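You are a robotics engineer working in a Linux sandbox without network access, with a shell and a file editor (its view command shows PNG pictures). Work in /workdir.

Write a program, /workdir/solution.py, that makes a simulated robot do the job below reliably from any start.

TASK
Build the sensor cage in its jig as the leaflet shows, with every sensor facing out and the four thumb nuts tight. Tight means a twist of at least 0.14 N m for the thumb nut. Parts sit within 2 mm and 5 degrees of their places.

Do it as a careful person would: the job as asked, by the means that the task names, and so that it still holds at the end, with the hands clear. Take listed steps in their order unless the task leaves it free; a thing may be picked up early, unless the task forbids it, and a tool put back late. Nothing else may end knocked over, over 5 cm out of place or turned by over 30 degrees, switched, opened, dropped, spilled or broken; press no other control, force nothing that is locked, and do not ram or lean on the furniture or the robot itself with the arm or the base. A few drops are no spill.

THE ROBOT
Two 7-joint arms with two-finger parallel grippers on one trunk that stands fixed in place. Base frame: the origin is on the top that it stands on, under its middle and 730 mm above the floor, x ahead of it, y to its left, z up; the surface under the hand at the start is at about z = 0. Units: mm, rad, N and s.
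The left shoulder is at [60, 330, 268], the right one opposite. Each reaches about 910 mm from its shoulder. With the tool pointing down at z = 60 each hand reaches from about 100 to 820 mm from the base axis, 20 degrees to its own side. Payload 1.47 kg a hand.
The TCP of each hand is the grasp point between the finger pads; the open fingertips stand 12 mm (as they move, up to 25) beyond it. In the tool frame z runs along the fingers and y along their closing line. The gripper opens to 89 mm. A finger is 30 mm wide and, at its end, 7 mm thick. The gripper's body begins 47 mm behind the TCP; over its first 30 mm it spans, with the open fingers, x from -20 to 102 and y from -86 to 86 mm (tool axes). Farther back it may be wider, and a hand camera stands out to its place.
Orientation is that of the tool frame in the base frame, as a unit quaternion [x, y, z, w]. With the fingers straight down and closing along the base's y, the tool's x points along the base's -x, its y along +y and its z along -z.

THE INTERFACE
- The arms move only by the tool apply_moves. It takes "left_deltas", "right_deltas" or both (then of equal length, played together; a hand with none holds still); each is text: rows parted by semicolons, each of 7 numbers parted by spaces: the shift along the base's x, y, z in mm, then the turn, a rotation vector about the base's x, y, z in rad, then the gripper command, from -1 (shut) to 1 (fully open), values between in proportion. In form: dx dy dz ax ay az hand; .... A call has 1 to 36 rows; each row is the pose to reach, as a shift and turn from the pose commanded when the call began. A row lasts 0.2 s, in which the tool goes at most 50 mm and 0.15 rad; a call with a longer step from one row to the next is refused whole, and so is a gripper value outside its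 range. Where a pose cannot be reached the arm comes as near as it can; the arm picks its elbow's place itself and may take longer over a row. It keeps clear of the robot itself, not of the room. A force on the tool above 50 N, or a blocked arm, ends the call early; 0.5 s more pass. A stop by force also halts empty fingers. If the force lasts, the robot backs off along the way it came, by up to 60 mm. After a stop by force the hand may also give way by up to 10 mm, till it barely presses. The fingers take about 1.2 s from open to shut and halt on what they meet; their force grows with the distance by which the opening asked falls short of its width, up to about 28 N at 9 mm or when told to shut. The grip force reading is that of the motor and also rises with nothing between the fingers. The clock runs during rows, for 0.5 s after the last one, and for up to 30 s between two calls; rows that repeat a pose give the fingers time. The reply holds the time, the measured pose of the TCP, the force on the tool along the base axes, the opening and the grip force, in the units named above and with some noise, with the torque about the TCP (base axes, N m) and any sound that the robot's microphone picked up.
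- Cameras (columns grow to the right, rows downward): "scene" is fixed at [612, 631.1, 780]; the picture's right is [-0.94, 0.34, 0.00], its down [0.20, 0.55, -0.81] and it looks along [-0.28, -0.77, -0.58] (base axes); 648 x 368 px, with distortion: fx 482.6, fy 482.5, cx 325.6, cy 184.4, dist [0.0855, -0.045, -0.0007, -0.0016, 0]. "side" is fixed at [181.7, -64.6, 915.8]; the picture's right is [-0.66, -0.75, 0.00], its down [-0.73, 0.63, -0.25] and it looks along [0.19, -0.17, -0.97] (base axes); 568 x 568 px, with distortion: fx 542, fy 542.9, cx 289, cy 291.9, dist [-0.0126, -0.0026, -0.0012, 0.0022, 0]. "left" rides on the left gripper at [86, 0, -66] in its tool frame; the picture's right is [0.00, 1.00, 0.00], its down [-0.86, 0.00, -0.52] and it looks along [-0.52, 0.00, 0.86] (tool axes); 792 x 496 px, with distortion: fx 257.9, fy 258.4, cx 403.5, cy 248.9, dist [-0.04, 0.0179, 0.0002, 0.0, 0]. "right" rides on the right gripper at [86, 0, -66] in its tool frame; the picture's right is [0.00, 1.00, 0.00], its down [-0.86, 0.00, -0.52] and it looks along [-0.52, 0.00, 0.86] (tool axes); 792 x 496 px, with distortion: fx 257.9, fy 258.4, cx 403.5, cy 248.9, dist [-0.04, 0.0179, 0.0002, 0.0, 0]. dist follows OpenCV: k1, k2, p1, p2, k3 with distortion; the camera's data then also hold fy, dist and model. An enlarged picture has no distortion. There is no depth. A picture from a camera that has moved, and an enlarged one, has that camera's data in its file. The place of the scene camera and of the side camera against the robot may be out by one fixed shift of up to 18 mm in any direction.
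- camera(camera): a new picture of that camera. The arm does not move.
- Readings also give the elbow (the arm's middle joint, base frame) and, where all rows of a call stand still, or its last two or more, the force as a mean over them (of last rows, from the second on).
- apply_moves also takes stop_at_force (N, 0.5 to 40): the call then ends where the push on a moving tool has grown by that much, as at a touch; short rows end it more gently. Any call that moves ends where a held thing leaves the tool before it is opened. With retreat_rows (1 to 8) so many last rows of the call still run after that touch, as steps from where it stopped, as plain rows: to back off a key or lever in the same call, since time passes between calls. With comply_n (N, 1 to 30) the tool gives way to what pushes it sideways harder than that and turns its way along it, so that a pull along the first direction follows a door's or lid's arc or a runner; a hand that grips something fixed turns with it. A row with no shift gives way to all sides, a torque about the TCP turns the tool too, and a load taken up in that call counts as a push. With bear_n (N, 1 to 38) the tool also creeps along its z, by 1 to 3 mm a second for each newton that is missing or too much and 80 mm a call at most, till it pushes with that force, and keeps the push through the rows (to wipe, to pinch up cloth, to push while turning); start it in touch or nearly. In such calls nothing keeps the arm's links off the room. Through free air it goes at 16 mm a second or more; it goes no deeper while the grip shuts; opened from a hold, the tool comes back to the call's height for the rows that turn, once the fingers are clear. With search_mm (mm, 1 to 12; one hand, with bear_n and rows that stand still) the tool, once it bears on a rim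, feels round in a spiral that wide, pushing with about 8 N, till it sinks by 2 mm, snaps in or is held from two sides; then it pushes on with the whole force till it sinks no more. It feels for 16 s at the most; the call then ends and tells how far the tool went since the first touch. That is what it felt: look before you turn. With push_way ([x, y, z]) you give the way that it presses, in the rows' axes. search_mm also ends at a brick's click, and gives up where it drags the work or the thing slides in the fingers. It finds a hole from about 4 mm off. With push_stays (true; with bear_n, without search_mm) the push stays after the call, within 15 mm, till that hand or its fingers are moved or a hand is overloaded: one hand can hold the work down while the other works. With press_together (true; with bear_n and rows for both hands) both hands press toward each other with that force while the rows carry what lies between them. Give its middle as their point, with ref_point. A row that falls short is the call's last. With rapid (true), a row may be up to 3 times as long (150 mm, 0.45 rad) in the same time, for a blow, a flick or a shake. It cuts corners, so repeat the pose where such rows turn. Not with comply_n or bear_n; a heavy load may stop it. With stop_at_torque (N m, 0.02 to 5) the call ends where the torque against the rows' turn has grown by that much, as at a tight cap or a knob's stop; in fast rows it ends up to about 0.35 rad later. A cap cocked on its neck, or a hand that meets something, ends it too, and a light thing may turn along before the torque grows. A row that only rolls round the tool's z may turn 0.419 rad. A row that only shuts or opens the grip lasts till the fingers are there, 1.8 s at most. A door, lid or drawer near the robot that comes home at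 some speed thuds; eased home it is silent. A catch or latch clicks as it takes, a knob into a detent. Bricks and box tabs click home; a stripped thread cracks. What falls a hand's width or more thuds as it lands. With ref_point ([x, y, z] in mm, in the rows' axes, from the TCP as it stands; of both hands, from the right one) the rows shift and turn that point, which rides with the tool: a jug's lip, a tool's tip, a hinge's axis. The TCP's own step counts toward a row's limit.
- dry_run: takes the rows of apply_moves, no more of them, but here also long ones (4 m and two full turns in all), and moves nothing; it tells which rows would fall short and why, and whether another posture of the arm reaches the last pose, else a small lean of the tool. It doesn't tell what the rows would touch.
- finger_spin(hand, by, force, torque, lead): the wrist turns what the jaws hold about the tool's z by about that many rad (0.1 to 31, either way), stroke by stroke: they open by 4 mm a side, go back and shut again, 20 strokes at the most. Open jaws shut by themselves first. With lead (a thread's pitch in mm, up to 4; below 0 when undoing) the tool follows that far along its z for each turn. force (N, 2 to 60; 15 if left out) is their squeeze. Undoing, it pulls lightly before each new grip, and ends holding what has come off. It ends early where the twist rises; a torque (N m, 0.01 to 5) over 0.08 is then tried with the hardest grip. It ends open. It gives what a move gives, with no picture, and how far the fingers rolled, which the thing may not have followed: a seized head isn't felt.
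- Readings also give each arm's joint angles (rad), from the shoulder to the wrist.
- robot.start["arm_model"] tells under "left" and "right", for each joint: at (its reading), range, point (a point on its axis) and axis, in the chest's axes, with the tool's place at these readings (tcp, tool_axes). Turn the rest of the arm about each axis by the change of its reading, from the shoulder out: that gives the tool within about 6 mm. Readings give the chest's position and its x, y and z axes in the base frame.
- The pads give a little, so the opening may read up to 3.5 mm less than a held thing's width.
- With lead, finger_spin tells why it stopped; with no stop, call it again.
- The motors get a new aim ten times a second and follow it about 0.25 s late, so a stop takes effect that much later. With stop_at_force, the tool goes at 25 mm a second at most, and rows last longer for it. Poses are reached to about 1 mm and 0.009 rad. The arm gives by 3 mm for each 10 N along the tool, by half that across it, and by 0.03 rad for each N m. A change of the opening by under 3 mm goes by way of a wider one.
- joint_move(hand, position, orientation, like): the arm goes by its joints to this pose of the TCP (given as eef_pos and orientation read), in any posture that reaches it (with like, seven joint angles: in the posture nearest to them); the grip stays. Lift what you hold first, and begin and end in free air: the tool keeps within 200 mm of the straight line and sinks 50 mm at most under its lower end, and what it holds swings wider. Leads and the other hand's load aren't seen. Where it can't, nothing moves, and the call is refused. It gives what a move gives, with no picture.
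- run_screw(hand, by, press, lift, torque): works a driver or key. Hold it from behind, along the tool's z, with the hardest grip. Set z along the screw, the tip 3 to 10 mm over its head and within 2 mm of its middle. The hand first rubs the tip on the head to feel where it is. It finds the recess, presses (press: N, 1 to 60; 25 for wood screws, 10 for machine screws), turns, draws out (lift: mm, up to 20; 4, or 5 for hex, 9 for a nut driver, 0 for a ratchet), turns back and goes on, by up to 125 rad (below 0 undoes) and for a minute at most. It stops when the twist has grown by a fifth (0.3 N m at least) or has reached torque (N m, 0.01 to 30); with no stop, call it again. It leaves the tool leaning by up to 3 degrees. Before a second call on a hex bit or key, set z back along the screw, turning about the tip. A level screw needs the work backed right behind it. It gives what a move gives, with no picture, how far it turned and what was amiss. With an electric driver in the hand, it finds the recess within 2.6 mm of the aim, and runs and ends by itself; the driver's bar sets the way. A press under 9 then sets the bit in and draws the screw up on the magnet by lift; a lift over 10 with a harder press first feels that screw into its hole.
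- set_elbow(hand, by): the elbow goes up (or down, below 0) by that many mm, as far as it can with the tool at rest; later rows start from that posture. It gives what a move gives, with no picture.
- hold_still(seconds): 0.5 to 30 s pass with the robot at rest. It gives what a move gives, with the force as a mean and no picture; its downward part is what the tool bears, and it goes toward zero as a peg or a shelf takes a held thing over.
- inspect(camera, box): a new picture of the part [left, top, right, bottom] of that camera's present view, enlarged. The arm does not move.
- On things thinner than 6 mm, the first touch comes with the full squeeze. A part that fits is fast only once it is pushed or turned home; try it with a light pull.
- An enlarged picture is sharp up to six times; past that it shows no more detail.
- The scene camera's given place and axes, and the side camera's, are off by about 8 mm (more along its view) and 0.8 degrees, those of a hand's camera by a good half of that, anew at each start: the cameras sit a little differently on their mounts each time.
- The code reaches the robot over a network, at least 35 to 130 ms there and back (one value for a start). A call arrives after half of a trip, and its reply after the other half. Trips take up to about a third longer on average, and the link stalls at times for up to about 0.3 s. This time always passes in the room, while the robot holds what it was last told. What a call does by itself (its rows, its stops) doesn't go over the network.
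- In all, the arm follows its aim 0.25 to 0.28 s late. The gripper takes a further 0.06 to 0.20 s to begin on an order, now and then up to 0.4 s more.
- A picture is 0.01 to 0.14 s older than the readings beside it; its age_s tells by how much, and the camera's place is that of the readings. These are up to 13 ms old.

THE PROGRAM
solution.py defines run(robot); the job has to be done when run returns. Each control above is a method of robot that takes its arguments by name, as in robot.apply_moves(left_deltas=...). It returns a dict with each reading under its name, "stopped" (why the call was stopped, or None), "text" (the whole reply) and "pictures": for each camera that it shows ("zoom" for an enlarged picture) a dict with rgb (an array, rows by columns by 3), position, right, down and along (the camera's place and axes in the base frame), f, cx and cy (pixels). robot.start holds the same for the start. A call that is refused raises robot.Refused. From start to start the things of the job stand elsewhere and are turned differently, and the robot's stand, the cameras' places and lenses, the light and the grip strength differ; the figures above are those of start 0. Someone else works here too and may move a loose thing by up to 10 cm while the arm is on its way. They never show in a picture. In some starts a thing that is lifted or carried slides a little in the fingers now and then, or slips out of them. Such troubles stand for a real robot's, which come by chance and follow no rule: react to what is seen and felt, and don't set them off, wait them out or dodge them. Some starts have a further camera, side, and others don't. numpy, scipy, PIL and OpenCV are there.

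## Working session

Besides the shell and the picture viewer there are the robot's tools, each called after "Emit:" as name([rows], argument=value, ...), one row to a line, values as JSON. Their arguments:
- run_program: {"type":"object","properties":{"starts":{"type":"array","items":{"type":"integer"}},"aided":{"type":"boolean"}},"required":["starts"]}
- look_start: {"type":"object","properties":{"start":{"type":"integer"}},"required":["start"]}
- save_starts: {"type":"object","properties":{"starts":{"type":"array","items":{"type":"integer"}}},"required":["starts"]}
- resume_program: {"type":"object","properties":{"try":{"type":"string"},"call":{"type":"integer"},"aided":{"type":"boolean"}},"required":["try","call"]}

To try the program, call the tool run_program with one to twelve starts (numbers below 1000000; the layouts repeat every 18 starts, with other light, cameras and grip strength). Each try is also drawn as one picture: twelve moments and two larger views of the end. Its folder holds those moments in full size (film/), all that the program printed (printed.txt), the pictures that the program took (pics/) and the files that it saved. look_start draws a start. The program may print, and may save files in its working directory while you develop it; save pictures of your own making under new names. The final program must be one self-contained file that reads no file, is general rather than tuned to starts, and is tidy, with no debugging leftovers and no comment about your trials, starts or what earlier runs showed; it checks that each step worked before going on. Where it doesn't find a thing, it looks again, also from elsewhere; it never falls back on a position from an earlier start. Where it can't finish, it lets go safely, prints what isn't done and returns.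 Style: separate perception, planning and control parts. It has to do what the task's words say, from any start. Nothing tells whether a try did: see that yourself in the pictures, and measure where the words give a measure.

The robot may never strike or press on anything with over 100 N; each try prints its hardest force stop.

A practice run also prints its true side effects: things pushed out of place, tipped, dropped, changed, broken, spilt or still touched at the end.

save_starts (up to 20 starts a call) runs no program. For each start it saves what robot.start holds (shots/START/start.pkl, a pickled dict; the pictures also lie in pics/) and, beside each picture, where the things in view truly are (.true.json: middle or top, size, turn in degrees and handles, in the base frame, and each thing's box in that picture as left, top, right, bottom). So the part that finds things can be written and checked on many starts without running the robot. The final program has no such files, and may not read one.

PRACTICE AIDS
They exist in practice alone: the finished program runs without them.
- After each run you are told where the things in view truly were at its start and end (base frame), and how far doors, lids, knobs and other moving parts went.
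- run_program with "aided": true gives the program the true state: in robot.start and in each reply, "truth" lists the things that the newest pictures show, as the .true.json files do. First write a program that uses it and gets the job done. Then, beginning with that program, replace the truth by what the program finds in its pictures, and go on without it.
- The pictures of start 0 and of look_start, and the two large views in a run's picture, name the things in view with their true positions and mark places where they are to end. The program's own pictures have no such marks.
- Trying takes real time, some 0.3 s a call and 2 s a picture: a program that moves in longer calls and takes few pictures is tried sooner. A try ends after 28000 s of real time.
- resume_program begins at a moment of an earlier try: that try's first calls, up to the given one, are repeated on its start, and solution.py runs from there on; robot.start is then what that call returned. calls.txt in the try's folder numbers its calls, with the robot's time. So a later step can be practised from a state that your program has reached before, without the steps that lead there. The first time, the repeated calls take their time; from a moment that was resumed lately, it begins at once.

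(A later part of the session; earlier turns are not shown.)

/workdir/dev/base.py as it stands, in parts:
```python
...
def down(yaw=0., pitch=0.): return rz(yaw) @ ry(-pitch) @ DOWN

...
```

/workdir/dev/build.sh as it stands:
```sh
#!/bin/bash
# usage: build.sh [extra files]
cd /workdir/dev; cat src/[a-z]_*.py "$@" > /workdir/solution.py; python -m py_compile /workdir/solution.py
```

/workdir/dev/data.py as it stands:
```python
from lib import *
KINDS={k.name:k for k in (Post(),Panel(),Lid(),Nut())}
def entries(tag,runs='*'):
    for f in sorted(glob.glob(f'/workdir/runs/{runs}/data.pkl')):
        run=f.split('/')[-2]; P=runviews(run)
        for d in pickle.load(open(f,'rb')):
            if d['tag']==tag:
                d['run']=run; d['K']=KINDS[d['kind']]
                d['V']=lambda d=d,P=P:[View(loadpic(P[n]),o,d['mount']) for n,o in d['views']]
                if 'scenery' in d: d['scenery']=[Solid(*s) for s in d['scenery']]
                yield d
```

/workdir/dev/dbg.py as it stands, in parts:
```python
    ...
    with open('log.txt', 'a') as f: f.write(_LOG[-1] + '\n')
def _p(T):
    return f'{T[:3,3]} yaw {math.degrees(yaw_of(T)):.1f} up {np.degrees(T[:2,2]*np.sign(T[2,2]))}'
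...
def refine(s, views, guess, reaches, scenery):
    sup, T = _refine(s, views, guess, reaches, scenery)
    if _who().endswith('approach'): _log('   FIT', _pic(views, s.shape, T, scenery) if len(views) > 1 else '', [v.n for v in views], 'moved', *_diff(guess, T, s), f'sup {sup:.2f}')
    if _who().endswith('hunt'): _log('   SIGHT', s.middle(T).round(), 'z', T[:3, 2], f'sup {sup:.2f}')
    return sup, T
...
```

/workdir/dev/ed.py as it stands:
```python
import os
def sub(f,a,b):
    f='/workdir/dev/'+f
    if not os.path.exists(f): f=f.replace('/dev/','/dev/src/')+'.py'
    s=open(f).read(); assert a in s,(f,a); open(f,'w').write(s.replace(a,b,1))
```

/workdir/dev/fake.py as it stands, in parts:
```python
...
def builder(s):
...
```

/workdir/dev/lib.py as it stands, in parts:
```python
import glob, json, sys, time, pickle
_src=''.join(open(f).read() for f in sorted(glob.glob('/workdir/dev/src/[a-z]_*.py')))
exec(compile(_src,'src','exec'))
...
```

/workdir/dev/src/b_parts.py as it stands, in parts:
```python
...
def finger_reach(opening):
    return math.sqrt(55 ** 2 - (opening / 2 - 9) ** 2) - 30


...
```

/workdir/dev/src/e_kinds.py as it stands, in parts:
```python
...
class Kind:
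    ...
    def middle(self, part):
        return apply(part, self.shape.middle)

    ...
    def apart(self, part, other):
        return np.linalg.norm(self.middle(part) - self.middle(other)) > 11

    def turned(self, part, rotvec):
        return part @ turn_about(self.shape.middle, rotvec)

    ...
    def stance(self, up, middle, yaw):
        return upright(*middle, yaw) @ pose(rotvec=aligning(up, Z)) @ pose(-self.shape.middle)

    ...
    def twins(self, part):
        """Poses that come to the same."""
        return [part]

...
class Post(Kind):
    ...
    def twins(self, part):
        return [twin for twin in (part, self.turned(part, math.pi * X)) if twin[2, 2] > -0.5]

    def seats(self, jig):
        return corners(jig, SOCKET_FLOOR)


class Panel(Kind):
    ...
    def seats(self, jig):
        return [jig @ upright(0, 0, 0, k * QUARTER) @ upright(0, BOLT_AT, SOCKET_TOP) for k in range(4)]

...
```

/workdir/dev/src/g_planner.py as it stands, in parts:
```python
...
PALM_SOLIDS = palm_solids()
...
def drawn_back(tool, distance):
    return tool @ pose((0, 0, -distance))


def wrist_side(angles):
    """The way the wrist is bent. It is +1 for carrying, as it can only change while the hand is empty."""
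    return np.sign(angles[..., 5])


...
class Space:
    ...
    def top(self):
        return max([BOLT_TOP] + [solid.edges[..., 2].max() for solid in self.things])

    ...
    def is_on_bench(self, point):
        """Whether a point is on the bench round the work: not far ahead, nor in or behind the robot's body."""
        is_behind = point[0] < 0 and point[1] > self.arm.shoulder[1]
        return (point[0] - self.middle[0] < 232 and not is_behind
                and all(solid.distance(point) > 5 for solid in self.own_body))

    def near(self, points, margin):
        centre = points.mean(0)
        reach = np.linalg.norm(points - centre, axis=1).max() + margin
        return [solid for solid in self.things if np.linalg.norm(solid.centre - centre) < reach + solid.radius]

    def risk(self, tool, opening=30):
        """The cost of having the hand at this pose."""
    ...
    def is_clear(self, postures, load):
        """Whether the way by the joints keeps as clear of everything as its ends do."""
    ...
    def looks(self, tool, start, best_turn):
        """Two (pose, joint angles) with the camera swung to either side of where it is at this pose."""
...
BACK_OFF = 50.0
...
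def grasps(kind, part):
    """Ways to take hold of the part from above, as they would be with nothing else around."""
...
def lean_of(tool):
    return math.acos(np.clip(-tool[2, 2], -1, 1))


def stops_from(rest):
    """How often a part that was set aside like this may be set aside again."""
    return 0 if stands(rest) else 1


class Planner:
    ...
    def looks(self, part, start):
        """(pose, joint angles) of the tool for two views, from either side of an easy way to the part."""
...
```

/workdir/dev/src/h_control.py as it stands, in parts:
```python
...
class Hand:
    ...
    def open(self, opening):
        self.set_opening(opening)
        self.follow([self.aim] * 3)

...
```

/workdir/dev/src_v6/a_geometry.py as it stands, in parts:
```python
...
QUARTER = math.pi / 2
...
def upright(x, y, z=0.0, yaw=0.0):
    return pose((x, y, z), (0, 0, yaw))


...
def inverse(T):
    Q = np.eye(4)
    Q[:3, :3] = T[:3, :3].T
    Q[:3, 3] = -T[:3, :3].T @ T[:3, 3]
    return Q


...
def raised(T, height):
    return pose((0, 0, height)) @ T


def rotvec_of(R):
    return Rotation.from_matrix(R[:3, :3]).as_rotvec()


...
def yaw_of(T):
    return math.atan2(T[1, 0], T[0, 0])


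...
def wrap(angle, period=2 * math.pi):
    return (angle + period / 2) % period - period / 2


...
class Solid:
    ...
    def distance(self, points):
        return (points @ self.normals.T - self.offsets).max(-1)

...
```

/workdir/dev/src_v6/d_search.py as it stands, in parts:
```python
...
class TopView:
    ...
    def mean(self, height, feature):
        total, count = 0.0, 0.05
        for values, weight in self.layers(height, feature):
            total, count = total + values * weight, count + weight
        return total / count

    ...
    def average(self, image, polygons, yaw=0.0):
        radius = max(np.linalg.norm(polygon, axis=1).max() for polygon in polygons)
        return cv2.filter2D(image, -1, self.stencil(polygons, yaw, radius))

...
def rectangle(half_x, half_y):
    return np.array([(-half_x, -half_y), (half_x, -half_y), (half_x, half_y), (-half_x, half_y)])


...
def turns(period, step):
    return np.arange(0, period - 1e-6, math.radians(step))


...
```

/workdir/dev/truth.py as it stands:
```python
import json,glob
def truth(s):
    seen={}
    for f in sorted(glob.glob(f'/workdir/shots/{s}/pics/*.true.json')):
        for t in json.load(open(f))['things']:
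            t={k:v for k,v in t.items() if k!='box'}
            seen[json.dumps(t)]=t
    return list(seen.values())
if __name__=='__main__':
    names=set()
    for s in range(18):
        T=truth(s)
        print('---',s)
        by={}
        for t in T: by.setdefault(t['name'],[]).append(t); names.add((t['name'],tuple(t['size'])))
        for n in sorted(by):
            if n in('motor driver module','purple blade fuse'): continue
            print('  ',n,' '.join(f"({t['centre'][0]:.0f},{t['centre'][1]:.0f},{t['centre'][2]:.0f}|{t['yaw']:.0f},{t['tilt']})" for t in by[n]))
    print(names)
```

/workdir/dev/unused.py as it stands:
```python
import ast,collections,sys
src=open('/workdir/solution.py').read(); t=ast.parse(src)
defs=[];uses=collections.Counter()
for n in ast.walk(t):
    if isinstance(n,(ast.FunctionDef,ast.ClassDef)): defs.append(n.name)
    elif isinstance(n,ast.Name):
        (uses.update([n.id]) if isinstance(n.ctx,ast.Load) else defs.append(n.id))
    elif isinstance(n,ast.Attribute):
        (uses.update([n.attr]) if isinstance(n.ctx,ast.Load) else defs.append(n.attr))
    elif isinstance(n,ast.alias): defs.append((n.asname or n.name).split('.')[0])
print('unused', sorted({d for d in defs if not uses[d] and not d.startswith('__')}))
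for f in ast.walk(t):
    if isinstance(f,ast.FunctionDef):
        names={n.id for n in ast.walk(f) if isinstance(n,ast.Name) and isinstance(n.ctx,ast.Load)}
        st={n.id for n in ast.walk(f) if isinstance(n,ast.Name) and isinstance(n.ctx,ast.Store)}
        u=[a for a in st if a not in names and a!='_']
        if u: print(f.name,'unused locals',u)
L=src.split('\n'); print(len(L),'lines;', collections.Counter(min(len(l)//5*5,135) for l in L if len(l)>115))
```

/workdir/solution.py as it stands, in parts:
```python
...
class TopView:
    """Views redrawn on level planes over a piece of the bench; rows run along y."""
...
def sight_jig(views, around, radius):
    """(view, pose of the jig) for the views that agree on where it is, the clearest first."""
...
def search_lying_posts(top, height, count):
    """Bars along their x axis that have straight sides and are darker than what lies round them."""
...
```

```bash
cd /workdir/dev; rm -rf src_v7; cp -r src src_v7; cat > /tmp/e2.py <<'E'
from ed import sub
sub('a_geometry', '''def yaw_of(T):
    return math.atan2(T[1, 0], T[0, 0])


''', '')
sub('b_parts', '''FINGER_REACH = 25.0     # from the TCP to the fingertips at narrow openings
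''', '')
sub('b_parts', '''def finger_reach(opening):
''', '''def finger_reach(opening):
    """From the TCP to the fingertips, which swing back as they open."""
''')
sub('b_parts', '''        return [(x, y, z) for x, y in ((1.35, 1.35), (half, 1.35), (half, half - 0.4), (half - 0.4, half), (1.35, half))]
''', '''        outline = (1.35, 1.35), (half, 1.35), (half, half - 0.4), (half - 0.4, half), (1.35, half)
        return [(x, y, z) for x, y in outline]
''')
sub('c_perception', '''        near = np.repeat(best, 8, 0) + random.normal(size=(8 * len(best), 6)) * np.minimum(slack / 2, (step - 0.4) / lever)
        trials = np.vstack([best, near])
''', '''        scatter = random.normal(size=(8 * len(best), 6)) * np.minimum(slack / 2, (step - 0.4) / lever)
        trials = np.vstack([best, np.repeat(best, 8, 0) + scatter])
''')
sub('d_search', '''    return [(view, upright(x, y, 0, wrap(yaw, QUARTER))) for _, x, y, yaw, view in sorted(group, key=lambda peak: -peak[0])]
''', '''    return [(view, upright(x, y, 0, wrap(yaw, QUARTER))) for _, x, y, yaw, view in sorted(group, key=first, reverse=True)]
'''.replace('''    return [(view, upright(x, y, 0, wrap(yaw, QUARTER))) for _, x, y, yaw, view in sorted(group, key=first, reverse=True)]''',
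'''    group.sort(key=first, reverse=True)
    return [(view, upright(x, y, 0, wrap(yaw, QUARTER))) for _, x, y, yaw, view in group]'''))
sub('d_search', '''        inside = np.max([top.average(image, [rectangle(long / 2, wide - 2) + (x, 0)], yaw) for x in (-long / 2, long / 2)], 0)
''', '''        halves = [top.average(image, [rectangle(long / 2, wide - 2) + (x, 0)], yaw) for x in (-long / 2, long / 2)]
''')
sub('d_search', '''        contrast = np.clip(np.array([np.min(sides, 0), np.mean(sides, 0), np.mean(ends, 0)]) - inside, -0.3, 0.4).mean(0)
''', '''        around = np.array([np.min(sides, 0), np.mean(sides, 0), np.mean(ends, 0)])
        contrast = np.clip(around - np.max(halves, 0), -0.3, 0.4).mean(0)
''')
sub('e_kinds', '''        return ([(level, self.slack), (self.turned(level, math.pi * X), self.slack)]
                + [(self.stance(Y, self.middle(guess), yaw), (7, 8, 7, 0.1, 0.27, 0)) for yaw in turns(2 * math.pi, 30)])
''', '''        lying = [(self.stance(Y, self.middle(guess), yaw), (7, 8, 7, 0.1, 0.27, 0)) for yaw in turns(2 * math.pi, 30)]
        return [(level, self.slack), (self.turned(level, math.pi * X), self.slack), *lying]
''')
sub('g_planner', '''        cost += crowding(min(solid.distance(palm).min() for solid in self.own_body), 40) + crowding(fingers[:, 2].min() + 4, 1)
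''', '''        cost += crowding(clearance(self.own_body, palm), 40) + crowding(fingers[:, 2].min() + 4, 1)
''')
sub('g_planner', '''            gaps = [solid.distance(palm).min() for solid in near] + [solid.distance(tips).min() for solid in PALM_SOLIDS]
            cost += crowding(min(gaps) - 3, 15)
        cost += crowding(min([solid.distance(fingers).min() for solid in self.near(fingers, 6)], default=99), 6)
''', '''            cost += crowding(min(clearance(near, palm), clearance(PALM_SOLIDS, tips)) - 3, 15)
        cost += crowding(clearance(self.near(fingers, 6), fingers), 6)
''')
sub('g_planner', '''def crowding(clearance, berth):
    """The cost of coming nearer to something than `berth`; infinite at a touch."""
    return np.where(clearance < 0.5, math.inf, 3 * np.clip(1 - clearance / berth, 0, 1) ** 2)
''', '''def clearance(solids, points):
    return min((solid.distance(points).min() for solid in solids), default=math.inf)


def crowding(distance, berth):
    """The cost of coming nearer to something than `berth`; infinite at a touch."""
    return np.where(distance < 0.5, math.inf, 3 * np.clip(1 - distance / berth, 0, 1) ** 2)
''')
sub('g_planner', '''                                 min(solid.distance(points).min() for solid in self.own_body) - 25,
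''', '''                                 clearance(self.own_body, points) - 25,
''')
sub('g_planner', '''        return (point[0] - self.middle[0] < 232 and not is_behind
                and all(solid.distance(point) > 5 for solid in self.own_body))
''', '''        return point[0] - self.middle[0] < 232 and not is_behind and clearance(self.own_body, point) > 5
''')
sub('g_planner', '''        for shares in ((0, 0), (0.4, 0), (0, 0.4), (0.4, 0.4), (1, 0), (0, 1), (1, 1)):
''', '''        same_side = wrist_side(start) == wrist_side(goal)
        for shares in ((0, 0), (0.4, 0), (0, 0.4), (0.4, 0.4), (1, 0), (0, 1), (1, 1)):
''')
sub('g_planner', '''(wrist_side(start) == wrist_side(goal) and self.is_clear([start, *route, goal], load))''', '''(same_side and self.is_clear([start, *route, goal], load))''')
sub('g_planner', '''        depth = min(pinch.depth, (point[2] - floor - pinch.floor - abs(closing[2]) * (pinch.opening / 2 + 4)) / -down[2])
''', '''        headroom = point[2] - floor - pinch.floor - abs(closing[2]) * (pinch.opening / 2 + 4)
        depth = min(pinch.depth, headroom / -down[2])
''')
sub('g_planner', '''crowding(min(solid.distance(body).min() for solid in own), 1)''', '''crowding(clearance(own, body), 1)''')
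sub('g_planner', '''        for grasp in sorted((grasp for twin in self.kind.twins(part) for grasp in grasps(self.kind, twin)), key=first):
''', '''        for grasp in sorted(self.grasps(part), key=first):
''')
sub('g_planner', '''    def pickups(self, part, start):
''', '''    def grasps(self, part):
        return [grasp for twin in self.kind.twins(part) for grasp in grasps_of(self.kind, twin)]

    def pickups(self, part, start):
''')
sub('g_planner', '''def grasps(kind, part):''', '''def grasps_of(kind, part):''')
sub('g_planner', '''            best = max(best, self.space.looks(drawn_back(pickup.tool, BACK_OFF), pickup.angles, self.kind.look_turn), key=len)
''', '''            looks = self.space.looks(drawn_back(pickup.tool, BACK_OFF), pickup.angles, self.kind.look_turn)
            best = max(best, looks, key=len)
''')
sub('g_planner', '''(grasp for twin in self.kind.twins(nut) for grasp in grasps(self.kind, twin) if lean_of(grasp.tool) < 0.01)''', '''(grasp for grasp in self.grasps(nut) if lean_of(grasp.tool) < 0.01)''')
sub('g_planner', '''            slide = min(np.arange(5, kind.entry - 20, 4), key=lambda slide: self.space.risk(raised(goal, slide), pinch.opening) + slide / 40)
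''', '''            slide = min(np.arange(5, kind.entry - 20, 4),
                        key=lambda slide: self.space.risk(raised(goal, slide), pinch.opening) + slide / 40)
''')
sub('g_planner', '''        options = []
        for target in (self.seats if pinch.firm else []) + [rest for rest in self.rests if stops_from(rest.part) < stops]:
''', '''        rests, options = [rest for rest in self.rests if stops_from(rest.part) < stops], []
        for target in (self.seats if pinch.firm else []) + rests:
''')
sub('g_planner', '''            delivery = self.delivery(pickup.part, pickup.tool, pickup.pinch, pickup.angles, best[0] - pickup.cost, stops)
''', '''            allowance = best[0] - pickup.cost
            delivery = self.delivery(pickup.part, pickup.tool, pickup.pinch, pickup.angles, allowance, stops)
''')
sub('h_control', '''            count = math.ceil(share * max(distance / step, np.linalg.norm(rotvec_of(target @ inverse(self.aim))) / 0.13, 1))
''', '''            turn = np.linalg.norm(rotvec_of(target @ inverse(self.aim)))
            count = math.ceil(share * max(distance / step, turn / 0.13, 1))
''')
sub('h_control', '''"""Goes back to the angles from before a stroke: on the spot, or by way of a posture above if they are far off."""''',
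 '''"""Goes back to the angles from before a stroke: on the spot, or by way of a posture above if far off."""''')
sub('i_task', '''        return [solid for other_kind in self.kinds for other in (*self.loose[other_kind], *self.fitted[other_kind].values())
''', '''        return [solid for other_kind in self.kinds
                for other in (*self.loose[other_kind], *self.fitted[other_kind].values())
''')
sub('i_task', '''        sightings = [(merit - 0.12 * sum(not kind.apart(part, other) for other in self.mistaken), part) for merit, part in sightings]
''', '''        sightings = [(merit - 0.12 * sum(not kind.apart(part, other) for other in self.mistaken), part)
                     for merit, part in sightings]
''')
sub('i_task', '''            counts = ', '.join(f'{len(kind.seats(np.eye(4))) - len(self.fitted[kind])} x {kind.name}' for kind in self.kinds)
''', '''            counts = ', '.join(f'{len(kind.seats(np.eye(4))) - len(self.fitted[kind])} x {kind.name}'
                               for kind in self.kinds)
''')
sub('i_task', '''        support, seen = kind.refine([view], part, (2.5, 1.2, 0.6), scenery)
        if support < 0.3:
''', '''        if kind.refine([view], part, (2.5, 1.2, 0.6), scenery)[0] < 0.3:
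''')
E
PYTHONPATH=. python /tmp/e2.py
sed -i 's/^def _p(T):/def yaw_of(T): return math.atan2(T[1, 0], T[0, 0])\ndef _p(T):/' dbg.py
python - <<'E'
import re,glob
for f in sorted(glob.glob('/workdir/dev/src/[a-z]_*.py')):
    s=open(f).read()
    s=re.sub(r'\n{4,}','\n\n\n',s).rstrip('\n')+('\n' if 'i_task' in f else '\n\n\n')
    open(f,'w').write(s)
E
./build.sh; python unused.py; awk 'length>120{print FILENAME":"FNR": "$0}' src/*.py; grep -n "def first" -A3 src/*.py; grep -n "grasps(" *.py src/*.py; cat fake.py | head -50
```

```text
unused ['_', 'run']
2087 lines; Counter({115: 25, 120: 2})
src/a_geometry.py:83:def first(items):
src/a_geometry.py-84-    return items[0]
src/a_geometry.py-85-
src/a_geometry.py-86-
t11.py:6:for c,g in k.grasps(part):
x7.py:9:            for g in grasps(nut, twin):
src/g_planner.py:243:    def grasps(self, part):
src/g_planner.py:249:        for grasp in sorted(self.grasps(part), key=first):
src/g_planner.py:279:        for grasp in (grasp for grasp in self.grasps(nut) if lean_of(grasp.tool) < 0.01):
# offline check of planning over all layouts, from the true places
from lib import *
class R:
    Refused=RuntimeError
def builder(s):
    R.start=pickle.load(open(f'/workdir/shots/{s}/start.pkl','rb'))
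    b=Builder(R); b.jig=upright(*JIGS[s]); b.space.middle=b.jig[:3,3]
    T=truth(s)
    for k in b.kinds:
        h={'corner post':38,'sensor panel':35,'slip ring panel':17,'thumb nut':6}[k.name]
        b.loose[k]=[upright(t['centre'][0],t['centre'][1],t['centre'][2]-h,math.radians(t['yaw'])) for t in T if t['name']==k.name]
    b.spots=[(0,tuple(b.jig[:3,3]+(140,0,0)))]
    b.hand.angles=np.array([0,-.5,0,2.6,0,1,0])
    return b
if __name__=='__main__':
  for s in map(int,sys.argv[1:]):
    b=builder(s); t0=time.time(); out=[]
    for k in b.kinds:
        out.append('|')
        while b.loose[k]:
            part=b.loose[k].pop(0); P=b.planner(k,part)
            c,p=P.plan(part,b.hand.angles)
            if p is None: out.append(f'FAIL{part[:2,3]}'); continue
            d=P.delivery(p.part,p.tool,p.pinch,p.angles)

            n=len(P.looks(part,b.hand.angles))
            a0,a1=p.angles,d.angles; load=k.bounds(inverse(p.tool)@p.part)
            up=b.space.visit([b.space.over(p.tool,load)],a0)[1]
            h=len(next(b.space.routes(up if up is not None else a0,a1,load)))
            if d.seat is None: b.loose[k].insert(0,d.part)
            else: b.fitted[k][d.seat]=d.part
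            out.append(f"{c:.1f}{'F'*int(a0[4]>2)}{'f'*int(a1[4]>2)}{'L'*round(tilt_of(p.tool)/.27)}{'h'*h}{'!'*(2-n)}{'S'*(d.seat is None)}{'j'*int(min(a0[1],a1[1])<-1.15)}")
            b.hand.angles=a1
    print(s,*out,f'{time.time()-t0:.0f}s',flush=True)
```

```bash
cd /workdir/dev; export OMP_NUM_THREADS=1; head -12 lib.py; (timeout 280 python fake.py 13 > /tmp/f13.txt 2>&1 &) ; timeout 280 python - <<'E'
from fake import *
b=builder(1)
for p in [(107,-6,6),(-76,32,20),(-53,41,10),(6,-526,10),(60,-330,5),(600,0,0),(31,-238,6),(-60,-500,5)]:
    print(p,b.space.is_on_bench(np.array(p,float)))
E
timeout 200 python fake.py 3; cat /tmp/f13.txt; grep "^13 \|^3 " fake_out.txt; cat t35.py | head -30
```

```text
import glob, json, sys, time, pickle
_src=''.join(open(f).read() for f in sorted(glob.glob('/workdir/dev/src/[a-z]_*.py')))
exec(compile(_src,'src','exec'))
sys.path.insert(0,'/workdir/dev')
from truth import truth
from vis import loadpic, sheet
np.set_printoptions(precision=2,suppress=True,linewidth=170)
JIGS={s:(336,-150) for s in range(18)}
JIGS.update({0:(336,-250),8:(336,-350),10:(336,-350),11:(286,-300),12:(286,-300),13:(236,-350),17:(336,-250)})
def overlay(view,shape,T,reach=1,scenery=(),scale=1,gain=1):
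    im=cv2.resize(np.clip(view.rgb[:,:,::-1]*float(gain),0,255).astype(np.uint8),None,fx=scale,fy=scale,interpolation=cv2.INTER_CUBIC)
    m=EdgeMatch(view,shape,T,view.camera,reach,scenery)
(107, -6, 6) True
(-76, 32, 20) False
(-53, 41, 10) False
(6, -526, 10) True
(60, -330, 5) False
(600, 0, 0) False
(31, -238, 6) True
(-60, -500, 5) True
3 | 1.3 1.8 1.8 2.0 | 8.0 6.4 7.8 6.8 | 1.6 | 3.5 4.6 2.3 2.6 30s
3 | 1.3 1.8 1.8 2.0 | 8.0 6.4 7.8 6.8 | 1.6 | 3.5 4.6 2.3 2.6 44s
13 | 3.3L 3.4L 5.6L 5.4L | 2.2 6.8L 9.4LL 13.6L | 4.6Lhh | 2.5 9.0LLhh 3.2 5.4L 55s
from data import *
E=list(entries('hunt','027_start191')); K=KINDS['slip ring panel']
for d in E[:7]:
    V=d['V'](); jig=d['jig']; t=time.time()
    top=TopView(V, jig[:2,3]-(380,340), jig[:2,3]+(250,380), 2.0)
    scans=[scan(V,K.shape,g,s,[]) for g,s in K.leads(top,[])]
    out=[]
    for sc,p in distinct(scans,K)[:12]:
        sup,p=K.refine(V,p,(2,1.2),K.cover(p)); out.append((round(sup,2),round(sc,2),K.middle(p).round(),p[:3,2].round(2)))
    out.sort(key=first,reverse=True)
    print(d['place'].round(),f'{time.time()-t:.0f}s',*out[:3],sep='\n   ')
```

```bash
cd /workdir/dev; export OMP_NUM_THREADS=1; timeout 250 python - <<'E'
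from data import *
E=[d for d in entries('hunt','02[67]_*') if d['kind']=='corner post'][:2]
for d in E:
    V=d['V'](); jig=d['jig']
    top=TopView(V, jig[:2,3]-(380,340), jig[:2,3]+(250,380), 2.0)
    print(np.array(search_lying_posts(top,15,3)), len(sight_jig(V,jig[:3,3],110)))
E
./build.sh dbg.py && tail -3 /workdir/solution.py | cut -c1-100
```

```text
mismatch 28 29
    except Exception:
        _log(_tb.format_exc()); print(_tb.format_exc()[-400:])
    print('real', round(_time.time() - t), 's; cpu', round(_time.process_time()), 'troubles', sum('T
```

```bash
cd /workdir/dev; export OMP_NUM_THREADS=1; timeout 250 python - <<'E'
from data import *
E=list(entries('hunt','027_start191'))[:1]
for d in E:
    V=d['V'](); jig=d['jig']
    top=TopView(V, jig[:2,3]-(380,340), jig[:2,3]+(250,380), 2.0)
    print(np.array(search_lying_posts(top,15,3)), len(sight_jig(V,jig[:3,3],110)))
E
```

```text
[[   0.39  455.77 -562.46    0.17]
 [   0.32  357.77    3.54    0.  ]
 [   0.31  157.77 -212.46    0.35]] 5
```

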